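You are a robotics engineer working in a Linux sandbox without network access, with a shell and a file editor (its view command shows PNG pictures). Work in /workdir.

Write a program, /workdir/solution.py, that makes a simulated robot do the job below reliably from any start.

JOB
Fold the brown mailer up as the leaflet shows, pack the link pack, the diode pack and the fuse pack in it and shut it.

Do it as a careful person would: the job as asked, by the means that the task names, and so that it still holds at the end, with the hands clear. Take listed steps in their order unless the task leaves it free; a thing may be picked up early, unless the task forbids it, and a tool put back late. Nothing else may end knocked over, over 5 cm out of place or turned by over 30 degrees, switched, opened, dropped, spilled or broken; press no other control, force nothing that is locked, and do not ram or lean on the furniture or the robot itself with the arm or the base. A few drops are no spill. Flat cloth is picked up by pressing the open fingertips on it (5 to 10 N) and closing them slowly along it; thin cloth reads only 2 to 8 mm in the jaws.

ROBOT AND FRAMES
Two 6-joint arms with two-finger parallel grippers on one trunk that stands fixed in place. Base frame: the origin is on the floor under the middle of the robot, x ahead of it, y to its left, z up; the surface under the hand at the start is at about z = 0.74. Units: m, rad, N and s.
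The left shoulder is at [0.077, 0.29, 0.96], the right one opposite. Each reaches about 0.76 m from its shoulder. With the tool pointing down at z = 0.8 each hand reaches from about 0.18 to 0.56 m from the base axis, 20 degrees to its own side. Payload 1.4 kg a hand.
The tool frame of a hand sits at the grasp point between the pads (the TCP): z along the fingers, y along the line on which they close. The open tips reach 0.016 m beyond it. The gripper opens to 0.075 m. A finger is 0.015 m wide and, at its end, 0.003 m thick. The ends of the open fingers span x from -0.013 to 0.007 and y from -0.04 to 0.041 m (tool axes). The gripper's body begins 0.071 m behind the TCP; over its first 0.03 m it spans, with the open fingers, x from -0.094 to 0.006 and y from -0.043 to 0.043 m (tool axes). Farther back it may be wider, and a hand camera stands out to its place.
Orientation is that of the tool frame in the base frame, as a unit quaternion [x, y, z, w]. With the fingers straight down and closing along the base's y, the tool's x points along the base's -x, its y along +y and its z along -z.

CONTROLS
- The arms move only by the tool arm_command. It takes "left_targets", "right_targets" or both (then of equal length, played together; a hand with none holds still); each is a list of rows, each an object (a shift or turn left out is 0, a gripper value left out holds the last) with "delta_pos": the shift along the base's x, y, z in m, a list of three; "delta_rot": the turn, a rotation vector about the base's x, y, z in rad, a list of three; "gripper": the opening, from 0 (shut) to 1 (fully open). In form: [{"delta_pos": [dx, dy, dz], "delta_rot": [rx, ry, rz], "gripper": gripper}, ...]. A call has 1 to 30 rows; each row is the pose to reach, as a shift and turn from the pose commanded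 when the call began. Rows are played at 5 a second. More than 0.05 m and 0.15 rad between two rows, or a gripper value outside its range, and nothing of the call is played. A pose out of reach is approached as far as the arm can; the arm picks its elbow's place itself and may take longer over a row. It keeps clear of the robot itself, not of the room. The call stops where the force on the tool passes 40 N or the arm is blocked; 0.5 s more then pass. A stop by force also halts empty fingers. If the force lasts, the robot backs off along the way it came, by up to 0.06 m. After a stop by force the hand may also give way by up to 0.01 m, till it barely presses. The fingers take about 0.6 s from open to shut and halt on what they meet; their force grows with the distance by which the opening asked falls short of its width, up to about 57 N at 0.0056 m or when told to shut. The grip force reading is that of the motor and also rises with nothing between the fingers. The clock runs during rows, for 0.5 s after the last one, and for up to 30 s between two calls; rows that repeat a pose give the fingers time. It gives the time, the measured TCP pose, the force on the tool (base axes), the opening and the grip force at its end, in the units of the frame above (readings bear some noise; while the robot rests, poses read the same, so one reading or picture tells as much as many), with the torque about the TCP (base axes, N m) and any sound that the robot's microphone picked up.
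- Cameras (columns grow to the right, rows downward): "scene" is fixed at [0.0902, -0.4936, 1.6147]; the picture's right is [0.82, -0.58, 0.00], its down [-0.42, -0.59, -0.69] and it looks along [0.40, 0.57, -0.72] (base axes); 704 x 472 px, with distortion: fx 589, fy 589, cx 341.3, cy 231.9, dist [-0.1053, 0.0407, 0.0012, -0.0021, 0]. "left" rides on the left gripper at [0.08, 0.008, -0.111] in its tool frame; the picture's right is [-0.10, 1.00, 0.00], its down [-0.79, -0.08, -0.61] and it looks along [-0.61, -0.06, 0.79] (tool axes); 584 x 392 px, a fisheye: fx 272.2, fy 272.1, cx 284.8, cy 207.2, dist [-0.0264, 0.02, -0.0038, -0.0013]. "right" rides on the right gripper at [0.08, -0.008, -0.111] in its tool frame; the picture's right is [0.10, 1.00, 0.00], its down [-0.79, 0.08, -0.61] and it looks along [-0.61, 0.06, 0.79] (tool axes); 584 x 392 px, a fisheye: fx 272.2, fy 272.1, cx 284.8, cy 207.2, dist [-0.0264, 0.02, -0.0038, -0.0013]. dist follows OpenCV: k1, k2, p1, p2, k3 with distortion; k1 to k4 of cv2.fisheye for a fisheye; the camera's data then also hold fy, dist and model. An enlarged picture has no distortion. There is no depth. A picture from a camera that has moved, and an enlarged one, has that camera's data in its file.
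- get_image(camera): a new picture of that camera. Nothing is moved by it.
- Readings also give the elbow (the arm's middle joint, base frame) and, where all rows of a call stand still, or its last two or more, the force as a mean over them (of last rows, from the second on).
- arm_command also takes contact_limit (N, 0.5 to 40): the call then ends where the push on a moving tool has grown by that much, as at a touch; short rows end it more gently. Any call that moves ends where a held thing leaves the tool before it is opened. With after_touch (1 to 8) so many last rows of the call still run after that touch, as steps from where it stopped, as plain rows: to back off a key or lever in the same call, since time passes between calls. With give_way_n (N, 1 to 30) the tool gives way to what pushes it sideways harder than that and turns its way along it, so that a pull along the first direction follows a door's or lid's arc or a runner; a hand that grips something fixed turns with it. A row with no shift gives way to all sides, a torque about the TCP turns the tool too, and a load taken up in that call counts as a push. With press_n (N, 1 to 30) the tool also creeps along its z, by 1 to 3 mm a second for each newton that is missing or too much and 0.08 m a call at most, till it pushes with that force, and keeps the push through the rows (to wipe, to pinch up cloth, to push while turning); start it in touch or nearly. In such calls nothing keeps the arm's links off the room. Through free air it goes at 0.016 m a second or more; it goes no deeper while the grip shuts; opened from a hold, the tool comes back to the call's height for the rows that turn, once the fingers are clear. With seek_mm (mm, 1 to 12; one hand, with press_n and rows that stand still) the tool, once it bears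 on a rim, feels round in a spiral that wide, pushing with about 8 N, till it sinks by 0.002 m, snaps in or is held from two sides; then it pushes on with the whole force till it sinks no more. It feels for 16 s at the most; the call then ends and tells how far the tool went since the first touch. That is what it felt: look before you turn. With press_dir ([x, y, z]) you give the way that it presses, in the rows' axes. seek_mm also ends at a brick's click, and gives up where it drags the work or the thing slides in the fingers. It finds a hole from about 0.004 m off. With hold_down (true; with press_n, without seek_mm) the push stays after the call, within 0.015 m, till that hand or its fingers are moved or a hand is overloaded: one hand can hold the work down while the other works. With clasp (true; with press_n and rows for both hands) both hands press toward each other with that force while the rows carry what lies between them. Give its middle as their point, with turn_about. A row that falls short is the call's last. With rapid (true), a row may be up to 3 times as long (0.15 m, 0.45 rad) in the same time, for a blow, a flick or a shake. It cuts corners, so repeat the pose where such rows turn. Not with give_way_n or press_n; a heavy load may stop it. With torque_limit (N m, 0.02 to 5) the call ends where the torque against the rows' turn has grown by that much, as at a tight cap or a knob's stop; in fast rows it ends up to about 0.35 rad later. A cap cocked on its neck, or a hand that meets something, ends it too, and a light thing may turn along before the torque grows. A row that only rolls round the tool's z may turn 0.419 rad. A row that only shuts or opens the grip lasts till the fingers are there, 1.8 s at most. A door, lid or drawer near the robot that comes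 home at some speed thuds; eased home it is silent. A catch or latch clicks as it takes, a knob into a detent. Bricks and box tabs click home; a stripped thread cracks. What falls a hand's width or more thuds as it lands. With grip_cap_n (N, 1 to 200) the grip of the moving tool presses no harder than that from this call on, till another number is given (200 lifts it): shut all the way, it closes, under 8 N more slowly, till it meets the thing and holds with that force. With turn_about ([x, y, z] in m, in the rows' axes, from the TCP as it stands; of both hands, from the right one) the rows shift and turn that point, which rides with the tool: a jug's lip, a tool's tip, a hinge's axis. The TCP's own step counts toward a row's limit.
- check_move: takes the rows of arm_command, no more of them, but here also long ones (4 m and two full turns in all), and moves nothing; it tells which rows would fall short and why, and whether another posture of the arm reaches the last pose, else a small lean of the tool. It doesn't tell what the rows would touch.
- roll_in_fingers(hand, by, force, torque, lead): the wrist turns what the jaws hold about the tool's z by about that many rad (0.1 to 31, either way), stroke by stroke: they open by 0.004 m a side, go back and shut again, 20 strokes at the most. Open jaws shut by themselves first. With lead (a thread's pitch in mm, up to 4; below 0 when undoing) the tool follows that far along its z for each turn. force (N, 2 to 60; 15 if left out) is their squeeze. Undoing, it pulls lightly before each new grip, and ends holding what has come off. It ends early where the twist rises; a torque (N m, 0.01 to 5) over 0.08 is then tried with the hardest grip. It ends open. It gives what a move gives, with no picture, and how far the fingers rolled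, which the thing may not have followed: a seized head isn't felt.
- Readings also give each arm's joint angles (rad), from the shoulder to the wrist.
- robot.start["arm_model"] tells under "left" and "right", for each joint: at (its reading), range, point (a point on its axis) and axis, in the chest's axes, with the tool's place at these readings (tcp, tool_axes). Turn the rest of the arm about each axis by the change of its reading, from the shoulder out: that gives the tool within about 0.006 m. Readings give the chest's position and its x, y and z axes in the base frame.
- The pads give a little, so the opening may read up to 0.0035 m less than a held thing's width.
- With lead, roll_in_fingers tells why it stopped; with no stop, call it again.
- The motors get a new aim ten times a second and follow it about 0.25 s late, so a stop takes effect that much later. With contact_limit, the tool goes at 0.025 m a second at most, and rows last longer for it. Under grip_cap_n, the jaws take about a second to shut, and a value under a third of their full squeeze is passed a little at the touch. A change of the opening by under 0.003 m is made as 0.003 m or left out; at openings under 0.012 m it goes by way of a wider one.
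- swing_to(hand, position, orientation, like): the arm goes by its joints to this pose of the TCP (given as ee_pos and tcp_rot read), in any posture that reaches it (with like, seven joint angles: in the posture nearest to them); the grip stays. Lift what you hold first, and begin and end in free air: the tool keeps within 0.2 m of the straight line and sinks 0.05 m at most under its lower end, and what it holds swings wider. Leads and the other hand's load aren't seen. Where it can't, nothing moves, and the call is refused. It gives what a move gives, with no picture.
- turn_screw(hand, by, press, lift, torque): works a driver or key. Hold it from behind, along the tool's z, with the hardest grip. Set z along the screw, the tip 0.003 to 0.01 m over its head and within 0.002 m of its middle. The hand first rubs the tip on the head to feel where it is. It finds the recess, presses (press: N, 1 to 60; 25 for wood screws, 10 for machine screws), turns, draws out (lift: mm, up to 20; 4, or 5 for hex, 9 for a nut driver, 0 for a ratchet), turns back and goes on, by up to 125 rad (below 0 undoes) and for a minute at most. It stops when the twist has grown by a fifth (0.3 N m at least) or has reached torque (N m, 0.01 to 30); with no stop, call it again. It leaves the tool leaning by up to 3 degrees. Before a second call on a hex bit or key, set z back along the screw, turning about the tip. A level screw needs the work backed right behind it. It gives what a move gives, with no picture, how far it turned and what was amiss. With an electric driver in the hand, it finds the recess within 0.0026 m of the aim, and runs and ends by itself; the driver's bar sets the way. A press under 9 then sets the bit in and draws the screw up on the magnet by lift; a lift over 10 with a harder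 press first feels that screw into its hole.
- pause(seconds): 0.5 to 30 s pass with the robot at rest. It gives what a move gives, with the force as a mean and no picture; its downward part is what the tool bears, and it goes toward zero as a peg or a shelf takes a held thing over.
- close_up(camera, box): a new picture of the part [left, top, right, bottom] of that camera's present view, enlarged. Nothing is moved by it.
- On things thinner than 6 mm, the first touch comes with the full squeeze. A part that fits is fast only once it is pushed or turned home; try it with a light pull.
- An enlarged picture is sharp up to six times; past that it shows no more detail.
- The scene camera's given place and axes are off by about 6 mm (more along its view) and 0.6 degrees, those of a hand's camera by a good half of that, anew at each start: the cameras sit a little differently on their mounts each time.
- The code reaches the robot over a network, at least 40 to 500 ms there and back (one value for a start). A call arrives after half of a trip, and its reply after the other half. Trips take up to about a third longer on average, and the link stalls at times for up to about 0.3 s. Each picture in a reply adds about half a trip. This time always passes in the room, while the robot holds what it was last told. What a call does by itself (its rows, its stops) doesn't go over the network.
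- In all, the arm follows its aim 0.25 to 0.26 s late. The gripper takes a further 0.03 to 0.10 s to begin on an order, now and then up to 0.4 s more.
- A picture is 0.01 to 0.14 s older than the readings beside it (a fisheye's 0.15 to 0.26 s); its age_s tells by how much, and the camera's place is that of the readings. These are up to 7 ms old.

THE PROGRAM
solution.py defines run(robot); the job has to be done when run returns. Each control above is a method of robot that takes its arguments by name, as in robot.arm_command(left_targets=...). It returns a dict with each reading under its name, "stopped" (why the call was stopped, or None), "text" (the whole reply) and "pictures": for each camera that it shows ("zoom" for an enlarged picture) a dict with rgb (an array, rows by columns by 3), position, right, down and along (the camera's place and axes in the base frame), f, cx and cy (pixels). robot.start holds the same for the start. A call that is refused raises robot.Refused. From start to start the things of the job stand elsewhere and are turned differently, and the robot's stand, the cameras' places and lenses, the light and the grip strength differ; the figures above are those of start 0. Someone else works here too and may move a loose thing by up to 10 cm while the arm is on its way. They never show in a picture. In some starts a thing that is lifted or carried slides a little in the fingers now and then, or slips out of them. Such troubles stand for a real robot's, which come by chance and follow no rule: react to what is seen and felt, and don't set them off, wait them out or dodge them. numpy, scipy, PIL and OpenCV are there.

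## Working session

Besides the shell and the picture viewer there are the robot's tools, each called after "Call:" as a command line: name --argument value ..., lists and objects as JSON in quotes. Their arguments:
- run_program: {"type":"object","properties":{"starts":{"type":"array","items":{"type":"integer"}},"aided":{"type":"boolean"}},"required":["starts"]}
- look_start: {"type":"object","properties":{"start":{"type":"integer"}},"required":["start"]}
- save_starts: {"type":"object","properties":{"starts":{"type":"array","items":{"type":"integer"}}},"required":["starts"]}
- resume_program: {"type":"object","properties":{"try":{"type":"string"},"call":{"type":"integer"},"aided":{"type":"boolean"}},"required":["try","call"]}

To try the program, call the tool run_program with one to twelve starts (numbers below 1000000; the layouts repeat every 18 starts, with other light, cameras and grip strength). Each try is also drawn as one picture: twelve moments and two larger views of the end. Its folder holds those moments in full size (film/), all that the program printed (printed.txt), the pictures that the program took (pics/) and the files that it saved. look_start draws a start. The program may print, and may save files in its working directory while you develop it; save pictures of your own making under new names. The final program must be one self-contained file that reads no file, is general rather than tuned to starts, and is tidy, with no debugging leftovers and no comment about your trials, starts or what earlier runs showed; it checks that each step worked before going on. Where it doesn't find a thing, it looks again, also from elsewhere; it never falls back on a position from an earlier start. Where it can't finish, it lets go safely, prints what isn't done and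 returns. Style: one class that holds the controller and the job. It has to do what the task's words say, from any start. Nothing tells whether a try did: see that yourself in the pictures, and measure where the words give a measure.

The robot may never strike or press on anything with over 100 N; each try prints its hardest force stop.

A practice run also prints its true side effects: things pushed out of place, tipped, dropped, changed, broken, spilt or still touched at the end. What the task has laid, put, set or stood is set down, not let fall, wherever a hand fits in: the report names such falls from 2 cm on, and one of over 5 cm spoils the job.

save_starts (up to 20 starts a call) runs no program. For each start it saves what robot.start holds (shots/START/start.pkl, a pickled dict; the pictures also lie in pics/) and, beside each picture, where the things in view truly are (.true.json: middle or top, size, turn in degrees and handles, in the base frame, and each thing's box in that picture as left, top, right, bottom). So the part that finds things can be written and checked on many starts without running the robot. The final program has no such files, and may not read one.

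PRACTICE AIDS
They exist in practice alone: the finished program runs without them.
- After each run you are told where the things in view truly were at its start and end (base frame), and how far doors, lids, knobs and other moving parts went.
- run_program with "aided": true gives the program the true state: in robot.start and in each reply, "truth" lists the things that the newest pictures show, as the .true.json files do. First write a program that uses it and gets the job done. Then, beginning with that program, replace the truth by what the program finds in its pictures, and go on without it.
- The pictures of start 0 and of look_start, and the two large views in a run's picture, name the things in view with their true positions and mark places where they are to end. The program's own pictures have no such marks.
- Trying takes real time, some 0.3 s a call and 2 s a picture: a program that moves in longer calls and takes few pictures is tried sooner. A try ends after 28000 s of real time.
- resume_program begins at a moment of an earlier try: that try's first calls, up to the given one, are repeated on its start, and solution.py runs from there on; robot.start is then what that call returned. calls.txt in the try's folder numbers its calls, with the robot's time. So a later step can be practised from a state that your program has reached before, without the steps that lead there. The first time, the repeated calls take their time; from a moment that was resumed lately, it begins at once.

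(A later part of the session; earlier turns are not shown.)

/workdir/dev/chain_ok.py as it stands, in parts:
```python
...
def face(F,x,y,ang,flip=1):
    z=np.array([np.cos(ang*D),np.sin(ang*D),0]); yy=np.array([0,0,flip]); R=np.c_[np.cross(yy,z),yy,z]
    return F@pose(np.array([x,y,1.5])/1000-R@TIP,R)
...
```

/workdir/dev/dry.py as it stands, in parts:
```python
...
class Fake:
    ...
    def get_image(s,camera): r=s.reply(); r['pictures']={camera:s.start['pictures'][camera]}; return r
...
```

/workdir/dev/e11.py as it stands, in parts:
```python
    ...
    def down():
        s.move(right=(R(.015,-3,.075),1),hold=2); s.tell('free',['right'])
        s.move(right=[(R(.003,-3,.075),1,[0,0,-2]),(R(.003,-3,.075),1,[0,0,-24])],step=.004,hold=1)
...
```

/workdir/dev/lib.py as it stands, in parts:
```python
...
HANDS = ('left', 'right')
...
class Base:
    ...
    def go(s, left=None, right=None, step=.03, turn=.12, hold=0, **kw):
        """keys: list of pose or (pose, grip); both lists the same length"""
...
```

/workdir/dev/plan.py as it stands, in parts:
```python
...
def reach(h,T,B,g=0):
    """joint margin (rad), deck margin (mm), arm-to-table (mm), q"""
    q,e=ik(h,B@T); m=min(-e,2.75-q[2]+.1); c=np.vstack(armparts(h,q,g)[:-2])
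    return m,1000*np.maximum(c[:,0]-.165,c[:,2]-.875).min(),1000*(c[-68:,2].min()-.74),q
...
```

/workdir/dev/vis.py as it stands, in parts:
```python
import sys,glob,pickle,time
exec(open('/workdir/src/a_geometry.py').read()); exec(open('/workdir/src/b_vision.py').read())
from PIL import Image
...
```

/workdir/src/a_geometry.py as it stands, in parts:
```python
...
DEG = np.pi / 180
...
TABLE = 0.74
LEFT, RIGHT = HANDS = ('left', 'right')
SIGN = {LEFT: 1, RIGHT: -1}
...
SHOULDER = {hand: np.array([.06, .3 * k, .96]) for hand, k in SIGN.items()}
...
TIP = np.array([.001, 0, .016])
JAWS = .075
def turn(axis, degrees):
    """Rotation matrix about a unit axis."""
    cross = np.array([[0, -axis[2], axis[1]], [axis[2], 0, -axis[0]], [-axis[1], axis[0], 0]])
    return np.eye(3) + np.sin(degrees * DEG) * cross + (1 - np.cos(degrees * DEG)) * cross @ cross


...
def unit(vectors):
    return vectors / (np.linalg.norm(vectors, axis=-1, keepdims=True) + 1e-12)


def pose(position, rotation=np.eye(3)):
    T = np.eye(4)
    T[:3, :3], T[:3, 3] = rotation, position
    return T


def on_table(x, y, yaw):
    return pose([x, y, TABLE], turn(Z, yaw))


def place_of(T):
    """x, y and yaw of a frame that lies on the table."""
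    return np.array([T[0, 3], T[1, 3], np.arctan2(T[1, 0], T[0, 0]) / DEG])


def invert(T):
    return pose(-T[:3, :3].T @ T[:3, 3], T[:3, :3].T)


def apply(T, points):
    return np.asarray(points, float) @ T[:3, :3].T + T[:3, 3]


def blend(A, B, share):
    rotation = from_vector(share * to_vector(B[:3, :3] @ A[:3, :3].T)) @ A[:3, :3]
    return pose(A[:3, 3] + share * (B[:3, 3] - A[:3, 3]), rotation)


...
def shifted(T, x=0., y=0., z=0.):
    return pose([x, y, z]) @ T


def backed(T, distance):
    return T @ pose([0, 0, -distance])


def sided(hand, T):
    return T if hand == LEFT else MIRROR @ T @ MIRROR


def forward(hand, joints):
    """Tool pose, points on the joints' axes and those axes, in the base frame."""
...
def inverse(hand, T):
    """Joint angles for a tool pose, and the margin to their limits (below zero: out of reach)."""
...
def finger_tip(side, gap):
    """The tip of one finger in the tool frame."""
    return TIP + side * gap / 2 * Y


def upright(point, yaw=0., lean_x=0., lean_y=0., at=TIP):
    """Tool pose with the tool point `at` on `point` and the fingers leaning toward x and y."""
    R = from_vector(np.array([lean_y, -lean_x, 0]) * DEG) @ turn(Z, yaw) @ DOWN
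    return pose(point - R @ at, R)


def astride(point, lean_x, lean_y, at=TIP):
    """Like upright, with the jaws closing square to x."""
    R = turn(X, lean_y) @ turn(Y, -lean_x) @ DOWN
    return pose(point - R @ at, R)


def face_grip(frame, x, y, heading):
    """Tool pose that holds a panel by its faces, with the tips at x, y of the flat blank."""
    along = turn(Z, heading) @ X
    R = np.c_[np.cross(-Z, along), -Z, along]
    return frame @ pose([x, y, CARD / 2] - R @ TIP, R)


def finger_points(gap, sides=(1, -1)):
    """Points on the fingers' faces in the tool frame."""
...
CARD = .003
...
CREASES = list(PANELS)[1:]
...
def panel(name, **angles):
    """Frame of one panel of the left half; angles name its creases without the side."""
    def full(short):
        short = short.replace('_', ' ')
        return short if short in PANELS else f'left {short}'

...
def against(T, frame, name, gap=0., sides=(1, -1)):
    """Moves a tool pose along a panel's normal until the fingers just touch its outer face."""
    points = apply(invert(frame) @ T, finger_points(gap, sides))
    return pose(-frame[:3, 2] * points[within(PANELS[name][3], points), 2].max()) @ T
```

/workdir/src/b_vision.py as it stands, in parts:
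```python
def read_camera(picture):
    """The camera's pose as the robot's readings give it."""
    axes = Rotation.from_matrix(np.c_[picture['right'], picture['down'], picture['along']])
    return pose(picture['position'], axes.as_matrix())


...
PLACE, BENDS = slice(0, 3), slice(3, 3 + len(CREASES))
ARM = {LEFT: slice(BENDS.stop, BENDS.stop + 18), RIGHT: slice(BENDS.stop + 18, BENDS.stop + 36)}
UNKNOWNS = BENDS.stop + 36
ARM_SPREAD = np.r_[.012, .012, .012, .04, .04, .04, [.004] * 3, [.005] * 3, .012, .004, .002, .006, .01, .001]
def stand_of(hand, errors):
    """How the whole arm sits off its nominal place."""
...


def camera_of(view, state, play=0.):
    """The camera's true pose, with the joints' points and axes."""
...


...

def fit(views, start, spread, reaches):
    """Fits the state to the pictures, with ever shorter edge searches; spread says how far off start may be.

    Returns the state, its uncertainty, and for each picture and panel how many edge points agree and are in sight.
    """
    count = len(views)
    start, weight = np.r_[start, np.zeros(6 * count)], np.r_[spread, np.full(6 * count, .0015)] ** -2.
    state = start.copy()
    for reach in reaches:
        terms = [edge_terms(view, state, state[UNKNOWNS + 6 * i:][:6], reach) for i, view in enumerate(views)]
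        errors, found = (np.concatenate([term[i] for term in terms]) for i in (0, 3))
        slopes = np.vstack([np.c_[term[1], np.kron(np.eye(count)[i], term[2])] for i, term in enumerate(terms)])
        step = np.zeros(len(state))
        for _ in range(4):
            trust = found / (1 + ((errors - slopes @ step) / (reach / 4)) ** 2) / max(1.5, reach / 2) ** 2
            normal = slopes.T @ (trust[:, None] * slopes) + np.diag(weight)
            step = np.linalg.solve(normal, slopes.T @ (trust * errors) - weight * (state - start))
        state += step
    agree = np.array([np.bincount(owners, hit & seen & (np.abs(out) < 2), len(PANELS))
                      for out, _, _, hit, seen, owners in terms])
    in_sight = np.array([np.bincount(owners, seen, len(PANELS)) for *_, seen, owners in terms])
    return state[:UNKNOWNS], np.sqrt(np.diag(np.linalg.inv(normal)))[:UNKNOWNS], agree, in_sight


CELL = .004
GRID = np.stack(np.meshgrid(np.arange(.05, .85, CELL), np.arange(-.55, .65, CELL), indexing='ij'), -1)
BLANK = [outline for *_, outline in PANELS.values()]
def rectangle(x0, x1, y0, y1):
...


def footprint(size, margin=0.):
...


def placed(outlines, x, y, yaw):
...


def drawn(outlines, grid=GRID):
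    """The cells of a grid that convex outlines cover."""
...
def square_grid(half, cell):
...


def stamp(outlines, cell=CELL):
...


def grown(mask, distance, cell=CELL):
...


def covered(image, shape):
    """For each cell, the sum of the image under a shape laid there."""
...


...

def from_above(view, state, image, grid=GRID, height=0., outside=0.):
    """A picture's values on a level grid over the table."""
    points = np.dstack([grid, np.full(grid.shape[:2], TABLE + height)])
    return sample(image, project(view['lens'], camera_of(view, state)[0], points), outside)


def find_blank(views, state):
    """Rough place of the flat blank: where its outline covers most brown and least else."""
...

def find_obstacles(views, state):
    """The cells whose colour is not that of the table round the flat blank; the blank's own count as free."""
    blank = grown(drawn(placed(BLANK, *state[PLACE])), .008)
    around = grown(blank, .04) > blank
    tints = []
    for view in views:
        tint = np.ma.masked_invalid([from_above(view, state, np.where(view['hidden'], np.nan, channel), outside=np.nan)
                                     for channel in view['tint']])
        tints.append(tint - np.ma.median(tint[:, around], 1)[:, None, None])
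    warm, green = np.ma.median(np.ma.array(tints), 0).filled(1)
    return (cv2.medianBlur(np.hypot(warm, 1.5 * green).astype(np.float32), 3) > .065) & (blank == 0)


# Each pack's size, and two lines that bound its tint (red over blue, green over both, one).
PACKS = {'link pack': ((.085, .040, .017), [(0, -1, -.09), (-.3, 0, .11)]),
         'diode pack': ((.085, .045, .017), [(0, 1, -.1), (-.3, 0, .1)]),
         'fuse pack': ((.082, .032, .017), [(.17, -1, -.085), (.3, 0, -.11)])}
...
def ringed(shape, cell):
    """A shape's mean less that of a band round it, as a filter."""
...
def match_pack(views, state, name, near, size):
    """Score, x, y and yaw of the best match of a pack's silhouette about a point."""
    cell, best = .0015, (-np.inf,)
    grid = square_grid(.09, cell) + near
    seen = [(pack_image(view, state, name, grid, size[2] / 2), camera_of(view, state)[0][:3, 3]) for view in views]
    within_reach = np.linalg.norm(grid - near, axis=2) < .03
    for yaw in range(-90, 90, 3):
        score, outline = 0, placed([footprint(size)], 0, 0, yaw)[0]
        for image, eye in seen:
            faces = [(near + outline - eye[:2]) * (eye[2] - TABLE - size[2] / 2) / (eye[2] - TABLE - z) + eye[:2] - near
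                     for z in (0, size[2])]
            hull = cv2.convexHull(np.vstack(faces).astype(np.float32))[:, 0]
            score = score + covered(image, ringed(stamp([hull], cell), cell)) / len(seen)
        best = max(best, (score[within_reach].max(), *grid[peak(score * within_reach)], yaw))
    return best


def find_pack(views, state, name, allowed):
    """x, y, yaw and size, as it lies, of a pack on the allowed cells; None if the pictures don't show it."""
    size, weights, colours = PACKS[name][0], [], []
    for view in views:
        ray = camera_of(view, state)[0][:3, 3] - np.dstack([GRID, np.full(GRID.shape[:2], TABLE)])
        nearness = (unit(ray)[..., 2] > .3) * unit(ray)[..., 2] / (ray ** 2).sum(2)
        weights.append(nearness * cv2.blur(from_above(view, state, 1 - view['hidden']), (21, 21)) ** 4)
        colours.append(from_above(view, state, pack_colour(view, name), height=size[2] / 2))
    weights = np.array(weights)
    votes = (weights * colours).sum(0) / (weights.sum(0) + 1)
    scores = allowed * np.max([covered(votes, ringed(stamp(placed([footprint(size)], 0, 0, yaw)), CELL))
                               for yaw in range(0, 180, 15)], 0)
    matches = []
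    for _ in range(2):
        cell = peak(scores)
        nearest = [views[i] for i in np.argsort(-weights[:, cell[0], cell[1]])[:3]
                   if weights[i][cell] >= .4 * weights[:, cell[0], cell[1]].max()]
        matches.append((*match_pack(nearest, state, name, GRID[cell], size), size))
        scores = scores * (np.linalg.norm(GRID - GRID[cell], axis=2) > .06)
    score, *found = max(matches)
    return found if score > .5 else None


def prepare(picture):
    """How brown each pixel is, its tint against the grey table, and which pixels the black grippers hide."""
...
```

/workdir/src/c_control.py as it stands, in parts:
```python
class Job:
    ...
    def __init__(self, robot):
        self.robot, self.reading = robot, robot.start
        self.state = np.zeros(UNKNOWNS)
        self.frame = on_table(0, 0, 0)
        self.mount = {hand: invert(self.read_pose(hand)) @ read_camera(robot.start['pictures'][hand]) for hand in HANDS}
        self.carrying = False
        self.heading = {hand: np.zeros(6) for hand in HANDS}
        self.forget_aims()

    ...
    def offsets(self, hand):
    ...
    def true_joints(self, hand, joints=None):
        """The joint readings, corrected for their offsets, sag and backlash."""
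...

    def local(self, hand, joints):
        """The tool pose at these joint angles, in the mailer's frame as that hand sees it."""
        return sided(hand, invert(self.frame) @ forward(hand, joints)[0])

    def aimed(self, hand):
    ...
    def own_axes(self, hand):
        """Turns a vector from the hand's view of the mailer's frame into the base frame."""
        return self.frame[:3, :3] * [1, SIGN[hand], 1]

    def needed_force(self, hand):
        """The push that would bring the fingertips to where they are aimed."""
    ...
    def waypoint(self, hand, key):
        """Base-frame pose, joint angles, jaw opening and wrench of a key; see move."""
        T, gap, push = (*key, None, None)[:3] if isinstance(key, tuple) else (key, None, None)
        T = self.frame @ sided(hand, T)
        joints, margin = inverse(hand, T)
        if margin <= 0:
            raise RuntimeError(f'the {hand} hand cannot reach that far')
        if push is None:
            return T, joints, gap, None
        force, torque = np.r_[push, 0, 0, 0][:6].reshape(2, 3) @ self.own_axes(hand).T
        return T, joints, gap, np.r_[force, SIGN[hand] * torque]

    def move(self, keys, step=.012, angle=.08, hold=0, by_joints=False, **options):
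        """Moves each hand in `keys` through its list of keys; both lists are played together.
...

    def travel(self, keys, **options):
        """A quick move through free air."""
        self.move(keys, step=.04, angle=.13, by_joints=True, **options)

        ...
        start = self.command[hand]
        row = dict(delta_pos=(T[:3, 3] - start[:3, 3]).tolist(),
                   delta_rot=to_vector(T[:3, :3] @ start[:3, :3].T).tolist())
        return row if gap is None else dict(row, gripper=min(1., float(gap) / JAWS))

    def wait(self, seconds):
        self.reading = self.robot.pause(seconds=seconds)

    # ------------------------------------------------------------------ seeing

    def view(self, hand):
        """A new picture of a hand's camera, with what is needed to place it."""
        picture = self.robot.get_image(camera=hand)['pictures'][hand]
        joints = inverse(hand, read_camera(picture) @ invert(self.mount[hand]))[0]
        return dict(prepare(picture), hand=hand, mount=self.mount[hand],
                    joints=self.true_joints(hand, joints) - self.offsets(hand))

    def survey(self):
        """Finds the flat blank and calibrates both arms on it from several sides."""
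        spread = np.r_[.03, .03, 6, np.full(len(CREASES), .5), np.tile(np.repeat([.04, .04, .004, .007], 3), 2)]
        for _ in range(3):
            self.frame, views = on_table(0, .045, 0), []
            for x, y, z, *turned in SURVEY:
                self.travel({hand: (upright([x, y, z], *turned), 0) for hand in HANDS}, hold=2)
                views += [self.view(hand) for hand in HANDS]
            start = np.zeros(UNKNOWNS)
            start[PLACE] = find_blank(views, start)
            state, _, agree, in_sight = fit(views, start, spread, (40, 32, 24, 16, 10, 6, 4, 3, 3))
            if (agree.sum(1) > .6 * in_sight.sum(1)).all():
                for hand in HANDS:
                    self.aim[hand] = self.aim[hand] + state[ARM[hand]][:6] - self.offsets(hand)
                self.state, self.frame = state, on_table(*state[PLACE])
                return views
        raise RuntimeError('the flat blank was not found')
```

```bash
cd /workdir; python3 - <<'E'
p='src/b_vision.py'; s=open(p).read()
a=s.index("def find_obstacles"); b=s.index("# Each pack's size")
s=s[:a]+'''def shadow(eye, pack, height=0.):
    """The outline that a pack covers, seen from the eye, on a level plane."""
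    *place, size = pack
    outline, above = placed([footprint(size)], *place)[0], eye[2] - TABLE
    faces = [eye[:2] + (outline - eye[:2]) * (above - height) / (above - z) for z in (0, size[2])]
    return cv2.convexHull(np.vstack(faces).astype(np.float32))[:, 0]


def find_obstacles(views, state, packs):
    """The cells, the blank and the packs aside, whose colour is not that of the table round the blank."""
    blank = grown(drawn(placed(BLANK, *state[PLACE])), .012)
    around, tints, behind = grown(blank, .04) > blank, [], []
    for view in views:
        behind.append(grown(drawn([shadow(camera_of(view, state)[0][:3, 3], pack) for pack in packs]), .008) > 0)
        unseen = behind[-1] | (from_above(view, state, view['hidden'], outside=1.) > 0)
        tint = np.ma.array([from_above(view, state, channel) for channel in view['tint']], mask=[unseen] * 2)
        tints.append(tint - np.ma.median(tint[:, around], 1)[:, None, None])
    warm, green = np.ma.median(np.ma.array(tints), 0)
    unlike = np.ma.hypot(warm, 1.5 * green).filled(~np.any(behind, 0))
    return (cv2.medianBlur(unlike.astype(np.float32), 3) > .065) & (blank == 0)


'''+s[b:]
a=s.index("        score, outline = 0"); b=s.index("        best = max(best")
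s=s[:a]+'''        score = sum(covered(image, ringed(stamp([shadow(eye, (*near, yaw, size), size[2] / 2) - near], cell), cell))
                    for image, eye in seen) / len(seen)
'''+s[b:]
s=s.replace("for _ in range(2):\n        cell = peak","for _ in range(3):\n        cell = peak").replace("def find_pack(views, state, name, allowed):","def find_pack(views, state, name, allowed=1):")
open(p,'w').write(s)

p='src/c_control.py'; s=open(p).read()
s=s[:s.index("    # ------------------------------------------------------------------ seeing")]
s=s.replace("""        self.frame = on_table(0, 0, 0)
""","""        self.frame = self.site = on_table(.375, .045, 0)
        self.packs, self.obstacles, self.walls, self.holder = {}, None, None, None
""")
s=s.replace('''    def local(self, hand, joints):
        """The tool pose at these joint angles, in the mailer's frame as that hand sees it."""
        return sided(hand, invert(self.frame) @ forward(hand, joints)[0])
''','''    def for_arm(self, hand, T):
        """A base-frame pose as this arm, which stands a little off, has to be told it."""
        return invert(stand_of(hand, self.state[ARM[hand]])) @ T

    def local(self, hand, joints):
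        """The tool pose at these joint angles, in the present frame as that hand sees it."""
        return sided(hand, invert(self.for_arm(hand, self.frame)) @ forward(hand, joints)[0])
''')
s=s.replace('''        """Turns a vector from the hand's view of the mailer's frame into the base frame."""
        return self.frame[:3, :3] * [1, SIGN[hand], 1]''','''        """Turns a vector from the hand's view of the present frame into the base frame."""
        return self.frame[:3, :3] * [1, SIGN[hand], 1]''')
s=s.replace("        T = self.frame @ sided(hand, T)\n","        T = self.for_arm(hand, self.frame @ sided(hand, T))\n")
s=s.replace('''    def travel(self, keys, **options):''','''    def reachable(self, hand, T):
        """Whether a base-frame pose is in easy reach, with the wrist clear of walls, cards and the robot's deck."""
        joints, margin = inverse(hand, self.for_arm(hand, T))
        body = np.vstack([apply(T, [[.09, 0, -.12], [-.06, 0, -.08]]), forward(hand, joints)[1][3:]])
        return (margin > .05 and joints[2] < 2.7 and not on_grid(self.walls, body).any()
                and (np.maximum(body[:, 0] - .2, body[:, 2] - .905) > 0).all())

    def travel(self, keys, **options):''')
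open(p,'w').write(s)
p='src/b_vision.py'; s=open(p).read()
s=s.replace('''def from_above(''','''def on_grid(image, points):
    """The values of an image over the table at these points."""
    cells = (np.asarray(points)[..., :2] - GRID[0, 0]) / CELL
    return map_coordinates(image, [cells[..., 0], cells[..., 1]], order=0, mode='nearest')


def from_above(''',1)
open(p,'w').write(s)
E
git mv 2>/dev/null; mv src/c_control.py src/d_control.py
cat > src/c_poses.py <<'E'
# Fingertip place, yaw and leans of the hands for the first pictures, about the work site.
SURVEY = [(-.085, .16, .16, 5, 30, -5), (-.005, .175, .09, 60, 40, 10), (.035, .175, .07, 90, -15, 10),
          (-.035, .075, .1, 20, -25, -30), (.045, .165, .09, -100, -10, -40), (.035, .135, .08, -100, 35, -25),
          (-.045, .15, .13, -20, 15, -10)]
REST = upright([-.05, .21, .14], -20, 25, -10)
SLACK = np.zeros(6)

# Where the fingers come down to the table: at the side flaps' ends, and to fork up the right wing.
FLAP_ROOM = rectangle(-.04, .04, -.268, .268)
FORK_ROOM = rectangle(.14, .26, -.245, 0)
ELBOW_ROOM = rectangle(-.08, .16, 0, .37)
TRAY_X = .39
SLOTS = {'link pack': -.051, 'diode pack': .001, 'fuse pack': .054}


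def creeping(T):
    """The last few millimetres down to a pose, in rows short enough for a gentle touch."""
    return [shifted(T, z=z) for z in (.012, .007, .003, 0)]


def front_push(angle):
    """Key that pushes the front wall, which stands at this angle: first under its edge, then on its face."""
    F, lean, at = panel('front', front=angle), np.interp(angle, [65, 110], [20, 0]), finger_tip(-1, .045)
    if angle < 90 - lean:
        T = backed(upright(apply(F, [-.1215, .062, 0]), -90, lean, -32, at), -np.interp(angle, [17, 30], [.012, .016]))
    else:
        T = upright(apply(F, [-.1065, .055, 0]), -90, lean, -32, at)
    return T, .045, F[:3, 2] * (1.4 + .021 * angle) + turn(Y, 70) @ Z * 1.5 * (angle < 60)


def front_grip(tilt=0.):
    """Grip on the upright front wall, lifted so that the blank slopes by this angle."""
    return pose([-.0565, 0, .345 * np.sin(tilt * DEG)], turn(Y, .7 * tilt)) @ upright([0, .06, .046], -90, 0, -30)


def wing_grip(back, wing, x, y, heading):
    return face_grip(panel('wing', back=back, wing=wing), x, y, -heading)


def wing_fork():
    """The open fingers round the edge of a wing that the lifted blank holds off the table."""
    T = face_grip(panel('wing', back=8, lid=-13, wing=32), .178, .112, -80)
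    x, y, _ = apply(T, TIP)
    return shifted(T, .176 - x, .114 - y, .006 - apply(T, finger_points(.06))[:, 2].min())


def back_ear_push(angle):
    """Pose that touches the back ear at this angle, and the ear's axes."""
    F = panel('back ear', back=87, back_ear=angle)
    turned = (np.interp(angle, [0, 45, 100, 140], values)
              for values in ((20, 32, 42, 45), (2, 21, 32, 39), (-43, -42, -40, -38)))
    return against(upright(apply(F, [.0705, .138, 0]), *turned), F, 'left back ear'), F[:3, :3]


def front_ear_grip(angle, effort=1.):
    F = panel('front ear', front=86, front_ear=angle)
    return face_grip(F, -.096, .131, 14), 0, effort * F[:3, 2] * (.4 + .007 * angle)


def side_flap(outer, heading):
    """Frame of the inner wall, for the outer wall's angle and the inner wall's own heading; x and lean of the hand."""
    F = panel('inner', outer=outer, top=.2 * (heading - outer - 20), inner=.8 * (heading - outer) + 4)
    return F, np.interp(heading, [30, 150], [.004, .021]), np.interp(heading, [30, 80, 180], [12, 30, 44])


def flap_edge_push(outer, heading, lean_in, depth):
    F, x, lean = side_flap(outer, heading)
    return astride(apply(F, [x, .2375, 0]), lean, -lean_in, [-.004, -.003 - .154 * depth, .016 - depth])


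def flap_face_push(outer, heading, out, lean_in, gap, force):
    F, x, lean = side_flap(outer, heading)
    T = astride(apply(F, [x, .175 + out, 0]), lean, -lean_in, finger_tip(-1, gap))
    return against(T, F, 'left inner', gap, (-1,)), gap, force * F[:3, 2] - .5 * Y


def flap_pinch(heading, out, lean_in):
    """Key with one finger on the upright outer wall and the other on the inner wall, which it rolls in."""
    top = np.interp(heading, [180, 232, 255, 270], [12, 14, 44, 60])
    F = panel('inner', outer=90, top=top, inner=heading - 90 - top)
    point = apply(F, [.021, .175 + out, 0])
    gap = (.1047 - point[1]) / np.cos(lean_in * DEG)
    force = F[:3, 2] * np.clip((heading - 110) / 40, 0, 2.5) - 3.5 * min(1, (heading - 170) / 50) * Y
    return astride(point, 44, -lean_in, finger_tip(-1, gap)), gap, force


def palm_press(height, gap, force):
    """Key astride the side wall, whose top the gripper's body presses down."""
    T = astride([.021, .1, height], 44, 0)
    return T, gap, np.r_[-force * Z, np.cross(T[:3, :3] @ [.005, 0, -.087], -force * Z)]


def tuck_push(angle):
    F = panel('tuck', back=88, tuck=angle)
    turned = (np.interp(angle, [0, 45, 90, 130], values)
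              for values in ((60, 50, 40, 30), (-8, 5, 20, 32), (-52, -45, -35, -28)))
    return against(upright(apply(F, [.2745, .035, 0]), *turned), F, 'tuck'), F[:3, :3]


def wing_push(angle, lid_give):
    give, *turned = (np.interp(angle, [0, 45, 90, 125, 160], values) for values in
                     ((0, 1, .7, 0, 0), (70, 45, 40, 35, 32), (-7, 10, 22, 40, 54), (-38, -48, -50, -48, -46)))
    F = panel('wing', back=88, lid=lid_give * give, wing=angle)
    return against(upright(apply(F, [.174, .136, 0]), *turned), F, 'left wing'), F[:3, :3]


def tuck_pinch(lid, tuck, out, lean_x, lean_in, force, gap=None):
    """Key with the front fingertip on the tuck flap and, unless the gap is given, the back one on the lid."""
    point, F = apply(panel('tuck', back=88, lid=lid, tuck=tuck), [.2305 + out, .02, 0]), panel('lid', back=88, lid=lid)
    closing = upright(point, -90, lean_x, -lean_in)[:3, 1]
    side = np.sign(closing[0])
    gap = gap or np.clip((F[:3, 3] - point) @ F[:3, 2] / (side * closing @ F[:3, 2]), .014, JAWS)
    return upright(point, -90, lean_x, -lean_in, finger_tip(-side, gap)), gap, -force * Z


def lid_press(lid, lean_x, force, back, gap):
    """Key with the back fingertip on the lid, this far behind its front edge."""
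    point = apply(panel('lid', back=88, lid=lid), [.2305 - back, .02, 0])
    side = np.sign(upright(point, -90, lean_x, -18)[0, 1])
    return upright(point, -90, lean_x, -18, finger_tip(side, gap + CARD)), gap, -force * Z


E
cat > src/e_seeing.py <<'E'
    # ------------------------------------------------------------------ seeing

    def view(self, hand):
        """A new picture of a hand's camera, with what is needed to place it."""
        picture = self.robot.get_image(camera=hand)['pictures'][hand]
        joints = inverse(hand, read_camera(picture) @ invert(self.mount[hand]))[0]
        return dict(prepare(picture), hand=hand, mount=self.mount[hand],
                    joints=self.true_joints(hand, joints) - self.offsets(hand))

    def mailer(self):
        return on_table(*self.state[PLACE])

    def bend(self, crease):
        return self.state[BENDS][CREASES.index(crease)]

    def survey(self):
        """Finds the flat blank, calibrates both arms on it from several sides, and maps the table."""
        spread = np.r_[.03, .03, 6, np.full(len(CREASES), .5), ARM_SPREAD, ARM_SPREAD]
        for _ in range(3):
            views = []
            for x, y, z, *turned in SURVEY:
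                self.travel({hand: (upright([x, y, z], *turned), 0) for hand in HANDS}, hold=2)
                views += [self.view(hand) for hand in HANDS]
            start = np.zeros(UNKNOWNS)
            start[PLACE] = find_blank(views, start)
            state, _, agree, in_sight = fit(views, start, spread, REACHES)
            if (agree.sum(1) >= .6 * in_sight.sum(1)).all():
                break
        else:
            raise RuntimeError('the flat blank was not found')
        self.state = state
        for hand in HANDS:
            self.aim[hand] = self.aim[hand] + self.offsets(hand)
        self.packs = {name: find_pack(views, state, name) for name in PACKS}
        obstacles = find_obstacles(views, state, [pack for pack in self.packs.values() if pack])
        self.obstacles = obstacles.astype(np.float32)
        self.walls = grown(cv2.erode(self.obstacles * (GRID[..., 0] > .25), np.ones((11, 11))), .06)

    def rest(self, *hands):
        """Brings hands to where they are out of the way and see the mailer."""
        self.frame = self.site
        self.travel({hand: (REST, 0, SLACK) for hand in hands}, hold=2)
        self.frame = self.mailer()

    def look(self, *hands, expected=()):
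        self.rest(*hands)
        self.locate([self.view(hand) for hand in hands], dict(expected))

    def locate(self, views, expected):
        """Finds the mailer and its creases' angles anew; expected gives those that a step has changed."""
        start = self.state.copy()
        spread = np.r_[.015, .015, 4, np.full(len(CREASES), 3), np.full(UNKNOWNS - BENDS.stop, 1e-5)]
        for crease, angle in expected.items():
            start[BENDS][CREASES.index(crease)], spread[BENDS][CREASES.index(crease)] = angle, 10
        self.state = fit(views, start, spread, REACHES)[0]
        self.frame = self.mailer()

E
cat > src/f_packs.py <<'E'
    # ------------------------------------------------------------------ the table and the packs

    def drag(self, hands, keys, shift, force):
        """Presses fingertips on a flat thing and draws each of them over the table by its shift."""
        ends = {hand: shifted(keys[hand], *shift[hand]) for hand in hands}
        pulls = {hand: .4 * force * unit(shift[hand]) - force * Z for hand in hands}
        self.move({hand: [(shifted(T, z=.008), 0), shifted(T, z=.004), (T, 0, -2 * Z), (T, 0, -force * Z)]
                   for hand, T in keys.items()}, step=.015)
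        self.move({hand: [(keys[hand], 0, pulls[hand]), T, (T, 0, -force * Z), (T, 0, SLACK), shifted(T, z=.06)]
                   for hand, T in ends.items()}, step=.008)

    def pack_cells(self, *names):
        packs = [self.packs[name] for name in names if self.packs[name]]
        return drawn([placed([footprint(size)], *place)[0] for *place, size in packs])

    def work_room(self, x, y):
        """The cells that the blank and the fingers need for folding at this place."""
        return drawn(placed([*BLANK, FLAP_ROOM, FORK_ROOM], x, y, 0) + placed([FLAP_ROOM], TRAY_X, y, 0))

    def choose_site(self):
        """Picks the place for folding: in easy reach of both arms and clear of other things."""
        obstacles, packs = self.obstacles * (GRID[..., 0] > .25), self.pack_cells(*PACKS)

        def cost(place):
            room = grown(self.work_room(*place), .004)
            crowded = (obstacles * np.maximum(room, drawn(placed([ELBOW_ROOM], *place, 0)))).sum()
            return crowded + .05 * (packs * room).sum() + 200 * np.linalg.norm(np.subtract(place, (.375, .055)))

        places = [(x, y) for x in np.arange(.33, .381, .005) for y in np.arange(0, .121, .005)]
        self.site = on_table(*min(places, key=cost), 0)

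    def clear_site(self):
        """Slides the packs out of the blank's way and the fingers'."""
        self.choose_site()
        way = [place_of(blend(self.mailer(), self.site, share)) for share in np.linspace(0, 1, 8)]
        room = np.maximum(self.work_room(*self.site[:2, 3]), drawn([o for place in way for o in placed(BLANK, *place)]))
        for _ in range(5):
            crowding = {name: (self.pack_cells(name) * room).sum() for name in PACKS}
            plans = [(*self.plan_slide(name, room), name) for name in PACKS if crowding[name] > 3]
            plans = [plan for plan in plans if plan[1] is not None]
            if not plans:
                return
            _, way, name = min(plans, key=lambda plan: plan[0])
            self.slide(name, *way)

    def grasp(self, pack):
        """A hand and base-frame pose that can take a pack by its long sides, or None."""
        x, y, yaw, size = pack
        for hand in sorted(HANDS, key=lambda hand: -SIGN[hand] * (y - self.site[1, 3])):
            poses = [on_table(x, y, yaw + flip) @ upright([.003, 0, size[2] - .01], 0, 33) for flip in (0, 180)]
            poses = [T for T in poses if self.reachable(hand, T) and self.reachable(hand, shifted(T, z=.07))]
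            if poses:
                return hand, max(poses, key=lambda T: inverse(hand, T)[1])
        return None

    def plan_slide(self, name, room):
        """Cost and way (hand, fingertip pose, shift) of the best slide of a pack off these cells and into reach."""
        x, y, yaw, size = self.packs[name]
        hand = LEFT if y > self.site[1, 3] else RIGHT
        mailer = BLANK if self.bend('back') < 45 else [footprint((.15, .24))]
        others = self.pack_cells(*set(PACKS) - {name}) + drawn(placed(mailer, *self.state[PLACE]))
        shape = stamp(placed([footprint(size, .005)], 0, 0, yaw))
        bumps = covered(self.obstacles + .3 * others, shape)
        shifts = square_grid(.2, .008).reshape(-1, 2)
        paths = on_grid(bumps, np.linspace(0, 1, 25)[:, None, None] * shifts + [x, y])
        costs = (paths.max(0) + paths[-1] + .5 * on_grid(covered(room, shape), shifts + [x, y])
                 + 60 * np.linalg.norm(shifts, axis=1))
        heading = np.arctan2(y - SHOULDER[hand][1], x - SHOULDER[hand][0]) / DEG
        presses = [on_table(x, y, heading) @ upright([0, 0, size[2]], 0, lean) for lean in (10, 20, 0, 30, 38, -10, 45)]
        presses = [T for T in presses if self.reachable(hand, T) and self.reachable(hand, shifted(T, z=.07))]
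        unreached = 5 if room.any() else 100
        best = (np.inf, None)
        for cost, shift in sorted(zip(costs, map(tuple, shifts))):
            if cost >= best[0]:
                break
            nearer = np.add(shift, .015 * unit(np.array(shift)))
            press = next((T for T in presses if self.reachable(hand, shifted(T, *shift))), None)
            if press is not None:
                cost += unreached * any(self.grasp((x + dx, y + dy, yaw, size)) is None for dx, dy in (shift, nearer))
                best = min(best, (cost, (hand, press, shift) if any(shift) else None), key=lambda plan: plan[0])
        return best

    def hover(self, hand, name, T, gap):
        """Goes over a pose at a pack and looks again; gives the pose as it now is, or None if the pack has gone."""
        self.frame, before = pose([0, 0, TABLE]), self.packs[name]
        T = invert(self.frame) @ T
        high = max(.07, min(.14, self.tip(hand)[2] - T[2, 3]))
        self.travel({hand: [(sided(hand, shifted(T, z=z)), gap) for z in (high, .07)]}, hold=2)
        self.packs[name] = now = find_pack([self.view(hand)], self.state, name)
        if now is None or np.hypot(*np.subtract(now[:2], before[:2])) > .025:
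            return None
        turned = (now[2] - before[2] + 90) % 180 - 90
        T = pose([*now[:2], 0], turn(Z, turned)) @ pose([-before[0], -before[1], 0]) @ T
        return sided(hand, T) if abs(turned) < 20 else None

    def slide(self, name, hand, press, shift):
        """Draws a pack over the table with the shut fingertips on its top."""
        T = self.hover(hand, name, press, 0)
        if T is not None:
            self.drag([hand], {hand: T}, {hand: np.array([shift[0], SIGN[hand] * shift[1], 0])}, 4)
            self.packs[name] = find_pack([self.view(hand)], self.state, name)
        self.rest(hand)

    def search(self, name):
        """Looks for a pack from one place after another."""
        for T in SEARCH:
            for hand in sorted(HANDS, key=lambda hand: -SIGN[hand] * SLOTS[name]):
                self.frame = self.site
                self.travel({hand: (T, 0)}, hold=2)
                self.packs[name] = find_pack([self.view(hand)], self.state, name)
                self.rest(hand)
                if self.packs[name]:
                    return
        raise RuntimeError(f'the {name} was not found')

    def is_packed(self, name):
        x, y, _ = apply(invert(self.mailer()), [*self.packs[name][:2], TABLE])
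        return abs(x) < .04 and abs(y) < .085

    def pack(self, name):
        """Puts one pack in the tray and sees that it lies there."""
        for _ in range(8):
            if not self.packs[name]:
                self.search(name)
            if self.is_packed(name):
                return
            grasp = self.grasp(self.packs[name])
            if grasp is None:
                way = self.plan_slide(name, np.zeros(GRID.shape[:2]))[1]
                if way is None:
                    break
                self.slide(name, *way)
                continue
            hand = grasp[0]
            T = self.hover(hand, name, grasp[1], JAWS)
            try:
                if T is not None:
                    self.carry(hand, name, T)
            except RuntimeError:
                self.carrying = False
                self.withdraw(hand)
                self.packs[name] = find_pack([self.view(hand)], self.state, name)
            self.look(hand)
        raise RuntimeError(f'the {name} could not be packed')

    def carry(self, hand, name, T):
        _, width, height = self.packs[name][3]
        self.move({hand: [shifted(T, z=.03), shifted(T, z=.012), shifted(T, z=.005), T]}, step=.02)
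        self.move({hand: (T, 0)}, hold=4, grip_cap_n=22)
        if abs(self.gap(hand) - width) > .006:
            raise RuntimeError('the grip missed the pack')
        self.carrying = True
        self.move({hand: shifted(T, z=.04)}, step=.02)
        self.frame, y = self.mailer(), SIGN[hand] * SLOTS[name]
        T, lean = self.aimed(hand), 190 * y
        end = astride([.007, y, height - .0045 + .0004 * abs(lean)], 33, lean)
        self.travel({hand: [shifted(T, z=.04), shifted(end, -.05, .2 - y, .095), shifted(end, -.03, -.3 * y, .095)]})
        self.move({hand: [shifted(end, -.008, -.25 * y, .075), shifted(end, 0, -.15 * y, .025), shifted(end, z=.008),
                          end]}, step=.02, hold=1)
        self.carrying = False
        self.move({hand: (end, width + .008)}, hold=2)
        self.move({hand: [shifted(end, z=.02), shifted(end, -.008, -.25 * y, .07), shifted(end, -.02, -.3 * y, .11)]},
                  step=.025)
        self.travel({hand: (SEARCH[0], JAWS)}, hold=2)
        self.packs[name] = find_pack([self.view(hand)], self.state, name)

E
cat > src/g_fold.py <<'E'
    # ------------------------------------------------------------------ folding

    def grip(self, hand, T):
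        """Shuts the jaws on a panel's faces."""
        self.move({hand: (T, 0)}, hold=3, grip_cap_n=200)
        if self.gap(hand) < .0007:
            raise RuntimeError('the grip missed the card')

    def pin(self, hand, T, force, gap=0.):
        """Holds the floor down with the fingertips."""
        self.move({hand: [(shifted(T, z=.03), gap), shifted(T, z=.008), shifted(T, z=.004), (T, gap, -2 * Z),
                          (T, gap, -force * Z)]}, step=.02, grip_cap_n=20)

    def unpin(self, hand):
        T = self.aimed(hand)
        self.move({hand: [(T, None, SLACK), shifted(T, z=.085)]}, step=.03, angle=.13)

    def withdraw(self, hand):
        """Lets go and backs a hand out along its fingers and up."""
        T = self.aimed(hand)
        T = self.local(hand, self.true_joints(hand))
        gap = min(JAWS, max(.025, self.gap(hand) + .012))
        self.move({hand: [(T, gap, SLACK)] * 4 + [backed(T, .03), shifted(backed(T, .04), z=.06)]}, step=.015, hold=2)

    def off_site(self, site):
        """How far the mailer's flap ends lie from where they would be at this site."""
        ends = [[0, .2, 0], [0, -.2, 0]]
        return np.linalg.norm(apply(self.mailer(), ends) - apply(site, ends), axis=1).max()

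    def bring(self):
        """Draws the blank to the work site with the fingertips of both hands."""
        for _ in range(5):
            start, self.frame = self.mailer(), pose([0, 0, TABLE])
            if self.off_site(self.site) < .012:
                return
            x = .088 if min(start[0, 3], self.site[0, 3]) < .36 else 0
            points = {hand: [apply(invert(self.frame) @ T, [x, k * .135, CARD]) * [1, k, 1] for T in (start, self.site)]
                      for hand, k in SIGN.items()}
            keys = {hand: upright(first, 0, 10, -10) for hand, (first, _) in points.items()}
            self.travel({hand: (shifted(T, z=.07), 0) for hand, T in keys.items()}, hold=2)
            self.locate([self.view(hand) for hand in HANDS], {})
            if self.off_site(start) < .008:
                self.frame = pose([0, 0, TABLE])
                self.drag(HANDS, keys, {hand: last - first for hand, (first, last) in points.items()}, 6)
                self.state[PLACE] = place_of(self.site)
                self.look(*HANDS)
        raise RuntimeError('the blank would not slide into reach')

    def pinch_up(self, hand, toe, outward, width, turned, roll):
        """Sets one fingertip down behind a crease, takes the panel's edge with the other and rolls the panel up."""
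        toe, side = np.array(toe), -np.sign(upright(toe, *turned)[:3, 1] @ outward)
        edge = toe @ outward + width

        def rolled(angle, gap=JAWS):
            R = turn(np.cross(outward, Z), angle)
            return pose(toe - R @ toe, R) @ upright(toe, *turned, finger_tip(side, gap + .002))

        self.travel({hand: (shifted(rolled(4), z=.04), JAWS)})
        self.move({hand: shifted(rolled(4), z=.008)})
        self.move({hand: [(rolled(4), JAWS, -2 * Z)] * 2 + [(rolled(4), JAWS, -14 * Z)]}, step=.004)
        toe[:2] = self.tip(hand, finger_tip(side, JAWS + .002))[:2]
        width = edge - toe @ outward
        gap = min(JAWS, width + .009)
        self.move({hand: [(rolled(4, gap), gap)] * 2 + [(rolled(-2.5, gap), gap, -22 * Z)]}, hold=1, grip_cap_n=20)
        self.move({hand: (rolled(-2.5, width), 0)}, hold=4, grip_cap_n=10)
        self.move({hand: [rolled(angle, self.gap(hand)) for angle in np.linspace(0, roll, 5)]}, hold=3)
        self.move({hand: [(rolled(roll), JAWS, -10 * Z)] * 3 + [(rolled(30), JAWS, SLACK), shifted(rolled(24), z=.006),
                                                               shifted(rolled(24), z=.045)]}, step=.02)

    def lift_flap(self, hand):
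        self.pinch_up(hand, [-.008, .171, CARD], Y, .0665, (0, 10, 0), 48)
        self.look(hand, expected={f'{hand} inner': 20})

    def lift_front(self):
        self.pinch_up(RIGHT, [-.052, .06, CARD], -X, .069, (-90, 0, -20), 44)
        self.look(RIGHT, expected={'front': 17})

    def raise_front(self):
        """Bends the front wall far over, so that it springs back to upright."""
        start = shifted(front_push(17)[0], -.014)
        holder = upright([.04, .045, CARD], -90, 0, -36)
        self.travel({RIGHT: (shifted(start, z=.06), .045), LEFT: (shifted(holder, z=.06), .0225)})
        self.pin(LEFT, holder, 25, .0225)
        self.move({RIGHT: creeping(start)}, step=.02)
        self.move({RIGHT: [front_push(angle) for angle in (17, 30, 45, 60, 75, 90, 105, 120)]}, step=.007)
        for last, angle in ((120, 137), (137, 151), (151, 151)):
            force = turn(Y, angle - last) @ self.needed_force(RIGHT) + turn(Y, angle) @ Z * .08 * (angle - last)
            self.move({RIGHT: (front_push(angle)[0], .045, force * min(1, 13 / np.linalg.norm(force)))}, .006, hold=1)
        self.wait(10)
        easing = [(*front_push(angle)[:2], share * front_push(angle)[2])
                  for angle, share in ((135, .6), (120, .4), (100, .1), (75, 0))]
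        self.move({RIGHT: easing + [shifted(backed(easing[-1][0], .04), z=.01)]}, step=.015)
        self.unpin(LEFT)
        self.look(*HANDS, expected={'front': 88, 'left front ear': -14, 'right front ear': -14})

    def raise_back(self):
        """Lifts the blank by its front wall, takes the right wing and stands the back wall and lid up by it."""
        fork, holder = wing_fork(), upright([-.008, 0, CARD], -90, 10, -16)
        self.travel({RIGHT: (shifted(fork, 0, .06, .06), .06), LEFT: (shifted(front_grip(), z=.05), .045)})
        self.move({LEFT: front_grip()}, step=.025)
        self.grip(LEFT, front_grip())
        self.move({LEFT: [front_grip(5), front_grip(17)],
                   RIGHT: [shifted(fork, 0, .06, .03), shifted(fork, 0, .055, .005)]}, step=.015, hold=1)
        self.move({RIGHT: fork}, step=.015)
        raised = [wing_grip(12, 27, .178, .11, 86), wing_grip(27, 22, .178, .11, 100)]
        self.move({LEFT: [front_grip(8.5), front_grip()], RIGHT: raised}, step=.015, hold=1)
        self.grip(RIGHT, raised[-1])
        self.move({LEFT: [(front_grip(), .0225)] * 3 + [shifted(front_grip(), z=.045), (shifted(holder, z=.085), 0)]},
                  step=.025, hold=2)
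        self.locate([self.view(LEFT)], {'back': 20, 'lid': 8, 'right wing': 24})
        self.pin(LEFT, holder, 16)
        tip = self.tip(RIGHT)
        at = (.0565 + np.hypot(tip[0] - .0565, tip[2]), .092 + (tip[1] - .092) / np.cos(22 * DEG), 100)
        keys = [(wing_grip(back, wing, *at), 0, turn(Y, -back) @ [-.5, 0, .7 + .012 * back])
                for back, wing in ((40, 20), (60, 15), (80, 8))]
        self.move({RIGHT: keys + [(wing_grip(82, 7, *at), 0, [-2, 0, -12])]}, hold=1)
        self.unpin(LEFT)
        self.travel({LEFT: upright([-.04, .2, .12], -60, 10, -25)})
        self.holder = (RIGHT, wing_grip(87, 4, *at), np.array([-2.5, 0, -18]))
        self.steady()
        self.look(LEFT, expected={'back': 86, 'lid': 2, 'right wing': 4})
        self.steady()

    def steady(self):
        """Has the holding hand press the mailer on the table, where the mailer now is."""
        hand, T, push = self.holder
        self.move({hand: (T, 0, push)}, hold=1)

    def shift_tray(self):
        """Moves the mailer, by its front wall and its lid, to where its sides can be reached."""
        site = on_table(TRAY_X, self.site[1, 3], 0)
        if self.off_site(site) < .014:
            return
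        shift, (_, T, _) = invert(self.mailer()) @ site, self.holder
        self.travel({LEFT: (shifted(front_grip(), z=.05), .045)})
        self.move({LEFT: front_grip()}, step=.025)
        self.grip(LEFT, front_grip())
        self.move({LEFT: [front_grip(), shift @ front_grip()],
                   RIGHT: [(T, 0, [-1, 0, -2]), sided(RIGHT, shift) @ T]}, step=.008, hold=1)
        self.state[PLACE] = place_of(site)
        self.frame = self.site = site
        self.steady()
        self.move({LEFT: [(front_grip(), .0225)] * 3 + [shifted(front_grip(), z=.06)]}, step=.025)
        self.look(LEFT)
        self.steady()

    def fold_back_ear(self, hand):
        def key(angle, effort=1.):
            T, axes = back_ear_push(angle)
            return T, 0, effort * axes[:, 2] * (.4 + .016 * angle)

        start = key(-24)[0]
        self.travel({hand: (shifted(start, -.01, .045, .05), 0)})
        self.move({hand: [shifted(start, 0, .03, .02), start]}, step=.025)
        self.move({hand: [key(angle) for angle in np.linspace(-10, 135, 10)]}, step=.01, angle=.12, hold=15)
        self.move({hand: [key(120, .4), key(95, 0), key(70, 0), shifted(key(70)[0], 0, .05, .06)]}, step=.02, angle=.14)
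        self.look(hand, expected={f'{hand} back ear': 77})

    def fold_front_ear(self, hand):
        T = front_ear_grip(32)[0]
        start = shifted(T, *apply(front_ear_grip(-8)[0], TIP) - apply(T, TIP))
        self.travel({hand: (shifted(start, z=.06), .041)})
        self.move({hand: start}, step=.02)
        self.move({hand: [(start, .015), (blend(start, T, .5), 0), T]}, hold=2, grip_cap_n=200)
        self.move({hand: [front_ear_grip(angle) for angle in np.linspace(40, 150, 7)]}, angle=.13, hold=20)
        end = front_ear_grip(88, 0)
        self.move({hand: [front_ear_grip(120, .4), end] + [(end[0], .019)] * 2 + [shifted(end[0], z=.045)]},
                  step=.02, angle=.14)
        self.look(hand, expected={f'{hand} front ear': 85})

    def take_hold(self, hand, T, push):
        """Grips the mailer at a pose, presses it down and has the other hand let go."""
        self.grip(hand, T)
        before, self.holder = self.holder, (hand, T, np.array(push))
        keys = {hand: (T, 0, push)}
        if before:
            keys[before[0]] = (self.aimed(before[0]), 0, SLACK)
        self.move(keys)
        if before:
            self.release(*before[:2])
            self.look(before[0])
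            self.steady()

    def release(self, hand, held):
        """Opens a holding hand and takes it off the lid or the front wall."""
        T, on_lid = self.aimed(hand), apply(held, TIP)[0] > 0
        self.move({hand: [(T, 0, SLACK)] + [(T, .035)] * 3 + [shifted(T, 0, .055 * on_lid, .08)]}, step=.025)

    def take_lid(self, hand):
        T = wing_grip(87, 0, .162, .083, 122)
        self.travel({hand: [(shifted(T, -.04, .06, .09), .045), shifted(T, 0, .055, .08)]})
        self.move({hand: [backed(T, .02), T]}, step=.025)
        self.take_hold(hand, T, [-2.5, 0, -18])

    def roll_side(self, hand):
        """Raises a side wall by its flap and rolls the flap over the ears."""
        start = shifted(flap_edge_push(0, 21, 22, .016), y=.011)
        self.travel({hand: (shifted(start, 0, -.005, .05), 0)})
        self.move({hand: [shifted(start, z=.015), start]}, step=.015)
        keys = [(flap_edge_push(*at), 0, [0, -1.4, .7]) for at in ((0, 22, 23, .016), (8, 38, 25, .018), (22, 58, 28, .02))]
        keys += [flap_face_push(*at) for at in ((40, 82, .044, 32, 0, 1.1), (58, 106, .042, 34, .02, 1.2))]
        self.move({hand: keys}, step=.01)
        self.move({hand: [flap_face_push(76, 130, .042, 30, .06, 1.2), flap_face_push(88, 152, .043, 26, JAWS, 1.3)]}, .01)
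        self.move({hand: flap_pinch(175, .036, 26)}, step=.006, hold=2, grip_cap_n=12)
        self.move({hand: flap_pinch(192, .036, 24)}, step=.004)
        self.lock_side(hand)

    def lock_side(self, hand):
        """Pinches the inner wall against the outer one and presses them down till the tabs click."""
        self.move({hand: [flap_pinch(208, .036, 22), flap_pinch(220, .037, 19), flap_pinch(232, .038, 15)]},
                  step=.004, grip_cap_n=12)
        T, _, force = flap_pinch(255, .041, 4)
        self.move({hand: (T, .0165, force)}, step=.006)
        clicked = False
        for squeeze in (12, 14, 16):
            self.move({hand: palm_press(.026, 0, 0)}, hold=4, grip_cap_n=squeeze)
            if self.gap(hand) > .022:
                raise RuntimeError('the inner wall caught on an ear')
            for force in (10, 16, 21):
                self.move({hand: palm_press(.011, 0, force)}, step=.006, hold=2)
                clicked = 'click' in self.reading['text']
                if clicked:
                    break
            if clicked:
                break
        self.move({hand: palm_press(.008, .018, 19)}, hold=4)
        T = palm_press(.012, 0, 0)[0]
        self.move({hand: [(T, .026, SLACK), shifted(T, z=.02), shifted(T, z=.085)]}, step=.025, hold=1)
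        self.look(hand, expected={f'{hand} {name}': 90 for name in ('outer', 'top', 'inner', 'front ear', 'back ear')})

    def let_go(self):
        (hand, T, _), self.holder = self.holder, None
        self.release(hand, T)
        self.look(hand)

    def sweep(self, hand, push_at, force_at, stages, seconds, holder_push=None):
        """Pushes a flap through its arc in stages, correcting for how far the fingertips trail at each."""
        lead = np.zeros(3)
        for stage, (first, last) in enumerate(zip(stages, stages[1:]), 2):
            angles = np.linspace(first, last, int((last - first) / 14) + 2)[1:]
            keys = {hand: [(shifted(T, *axes @ lead), 0, axes[:, 2] * force_at(angle))
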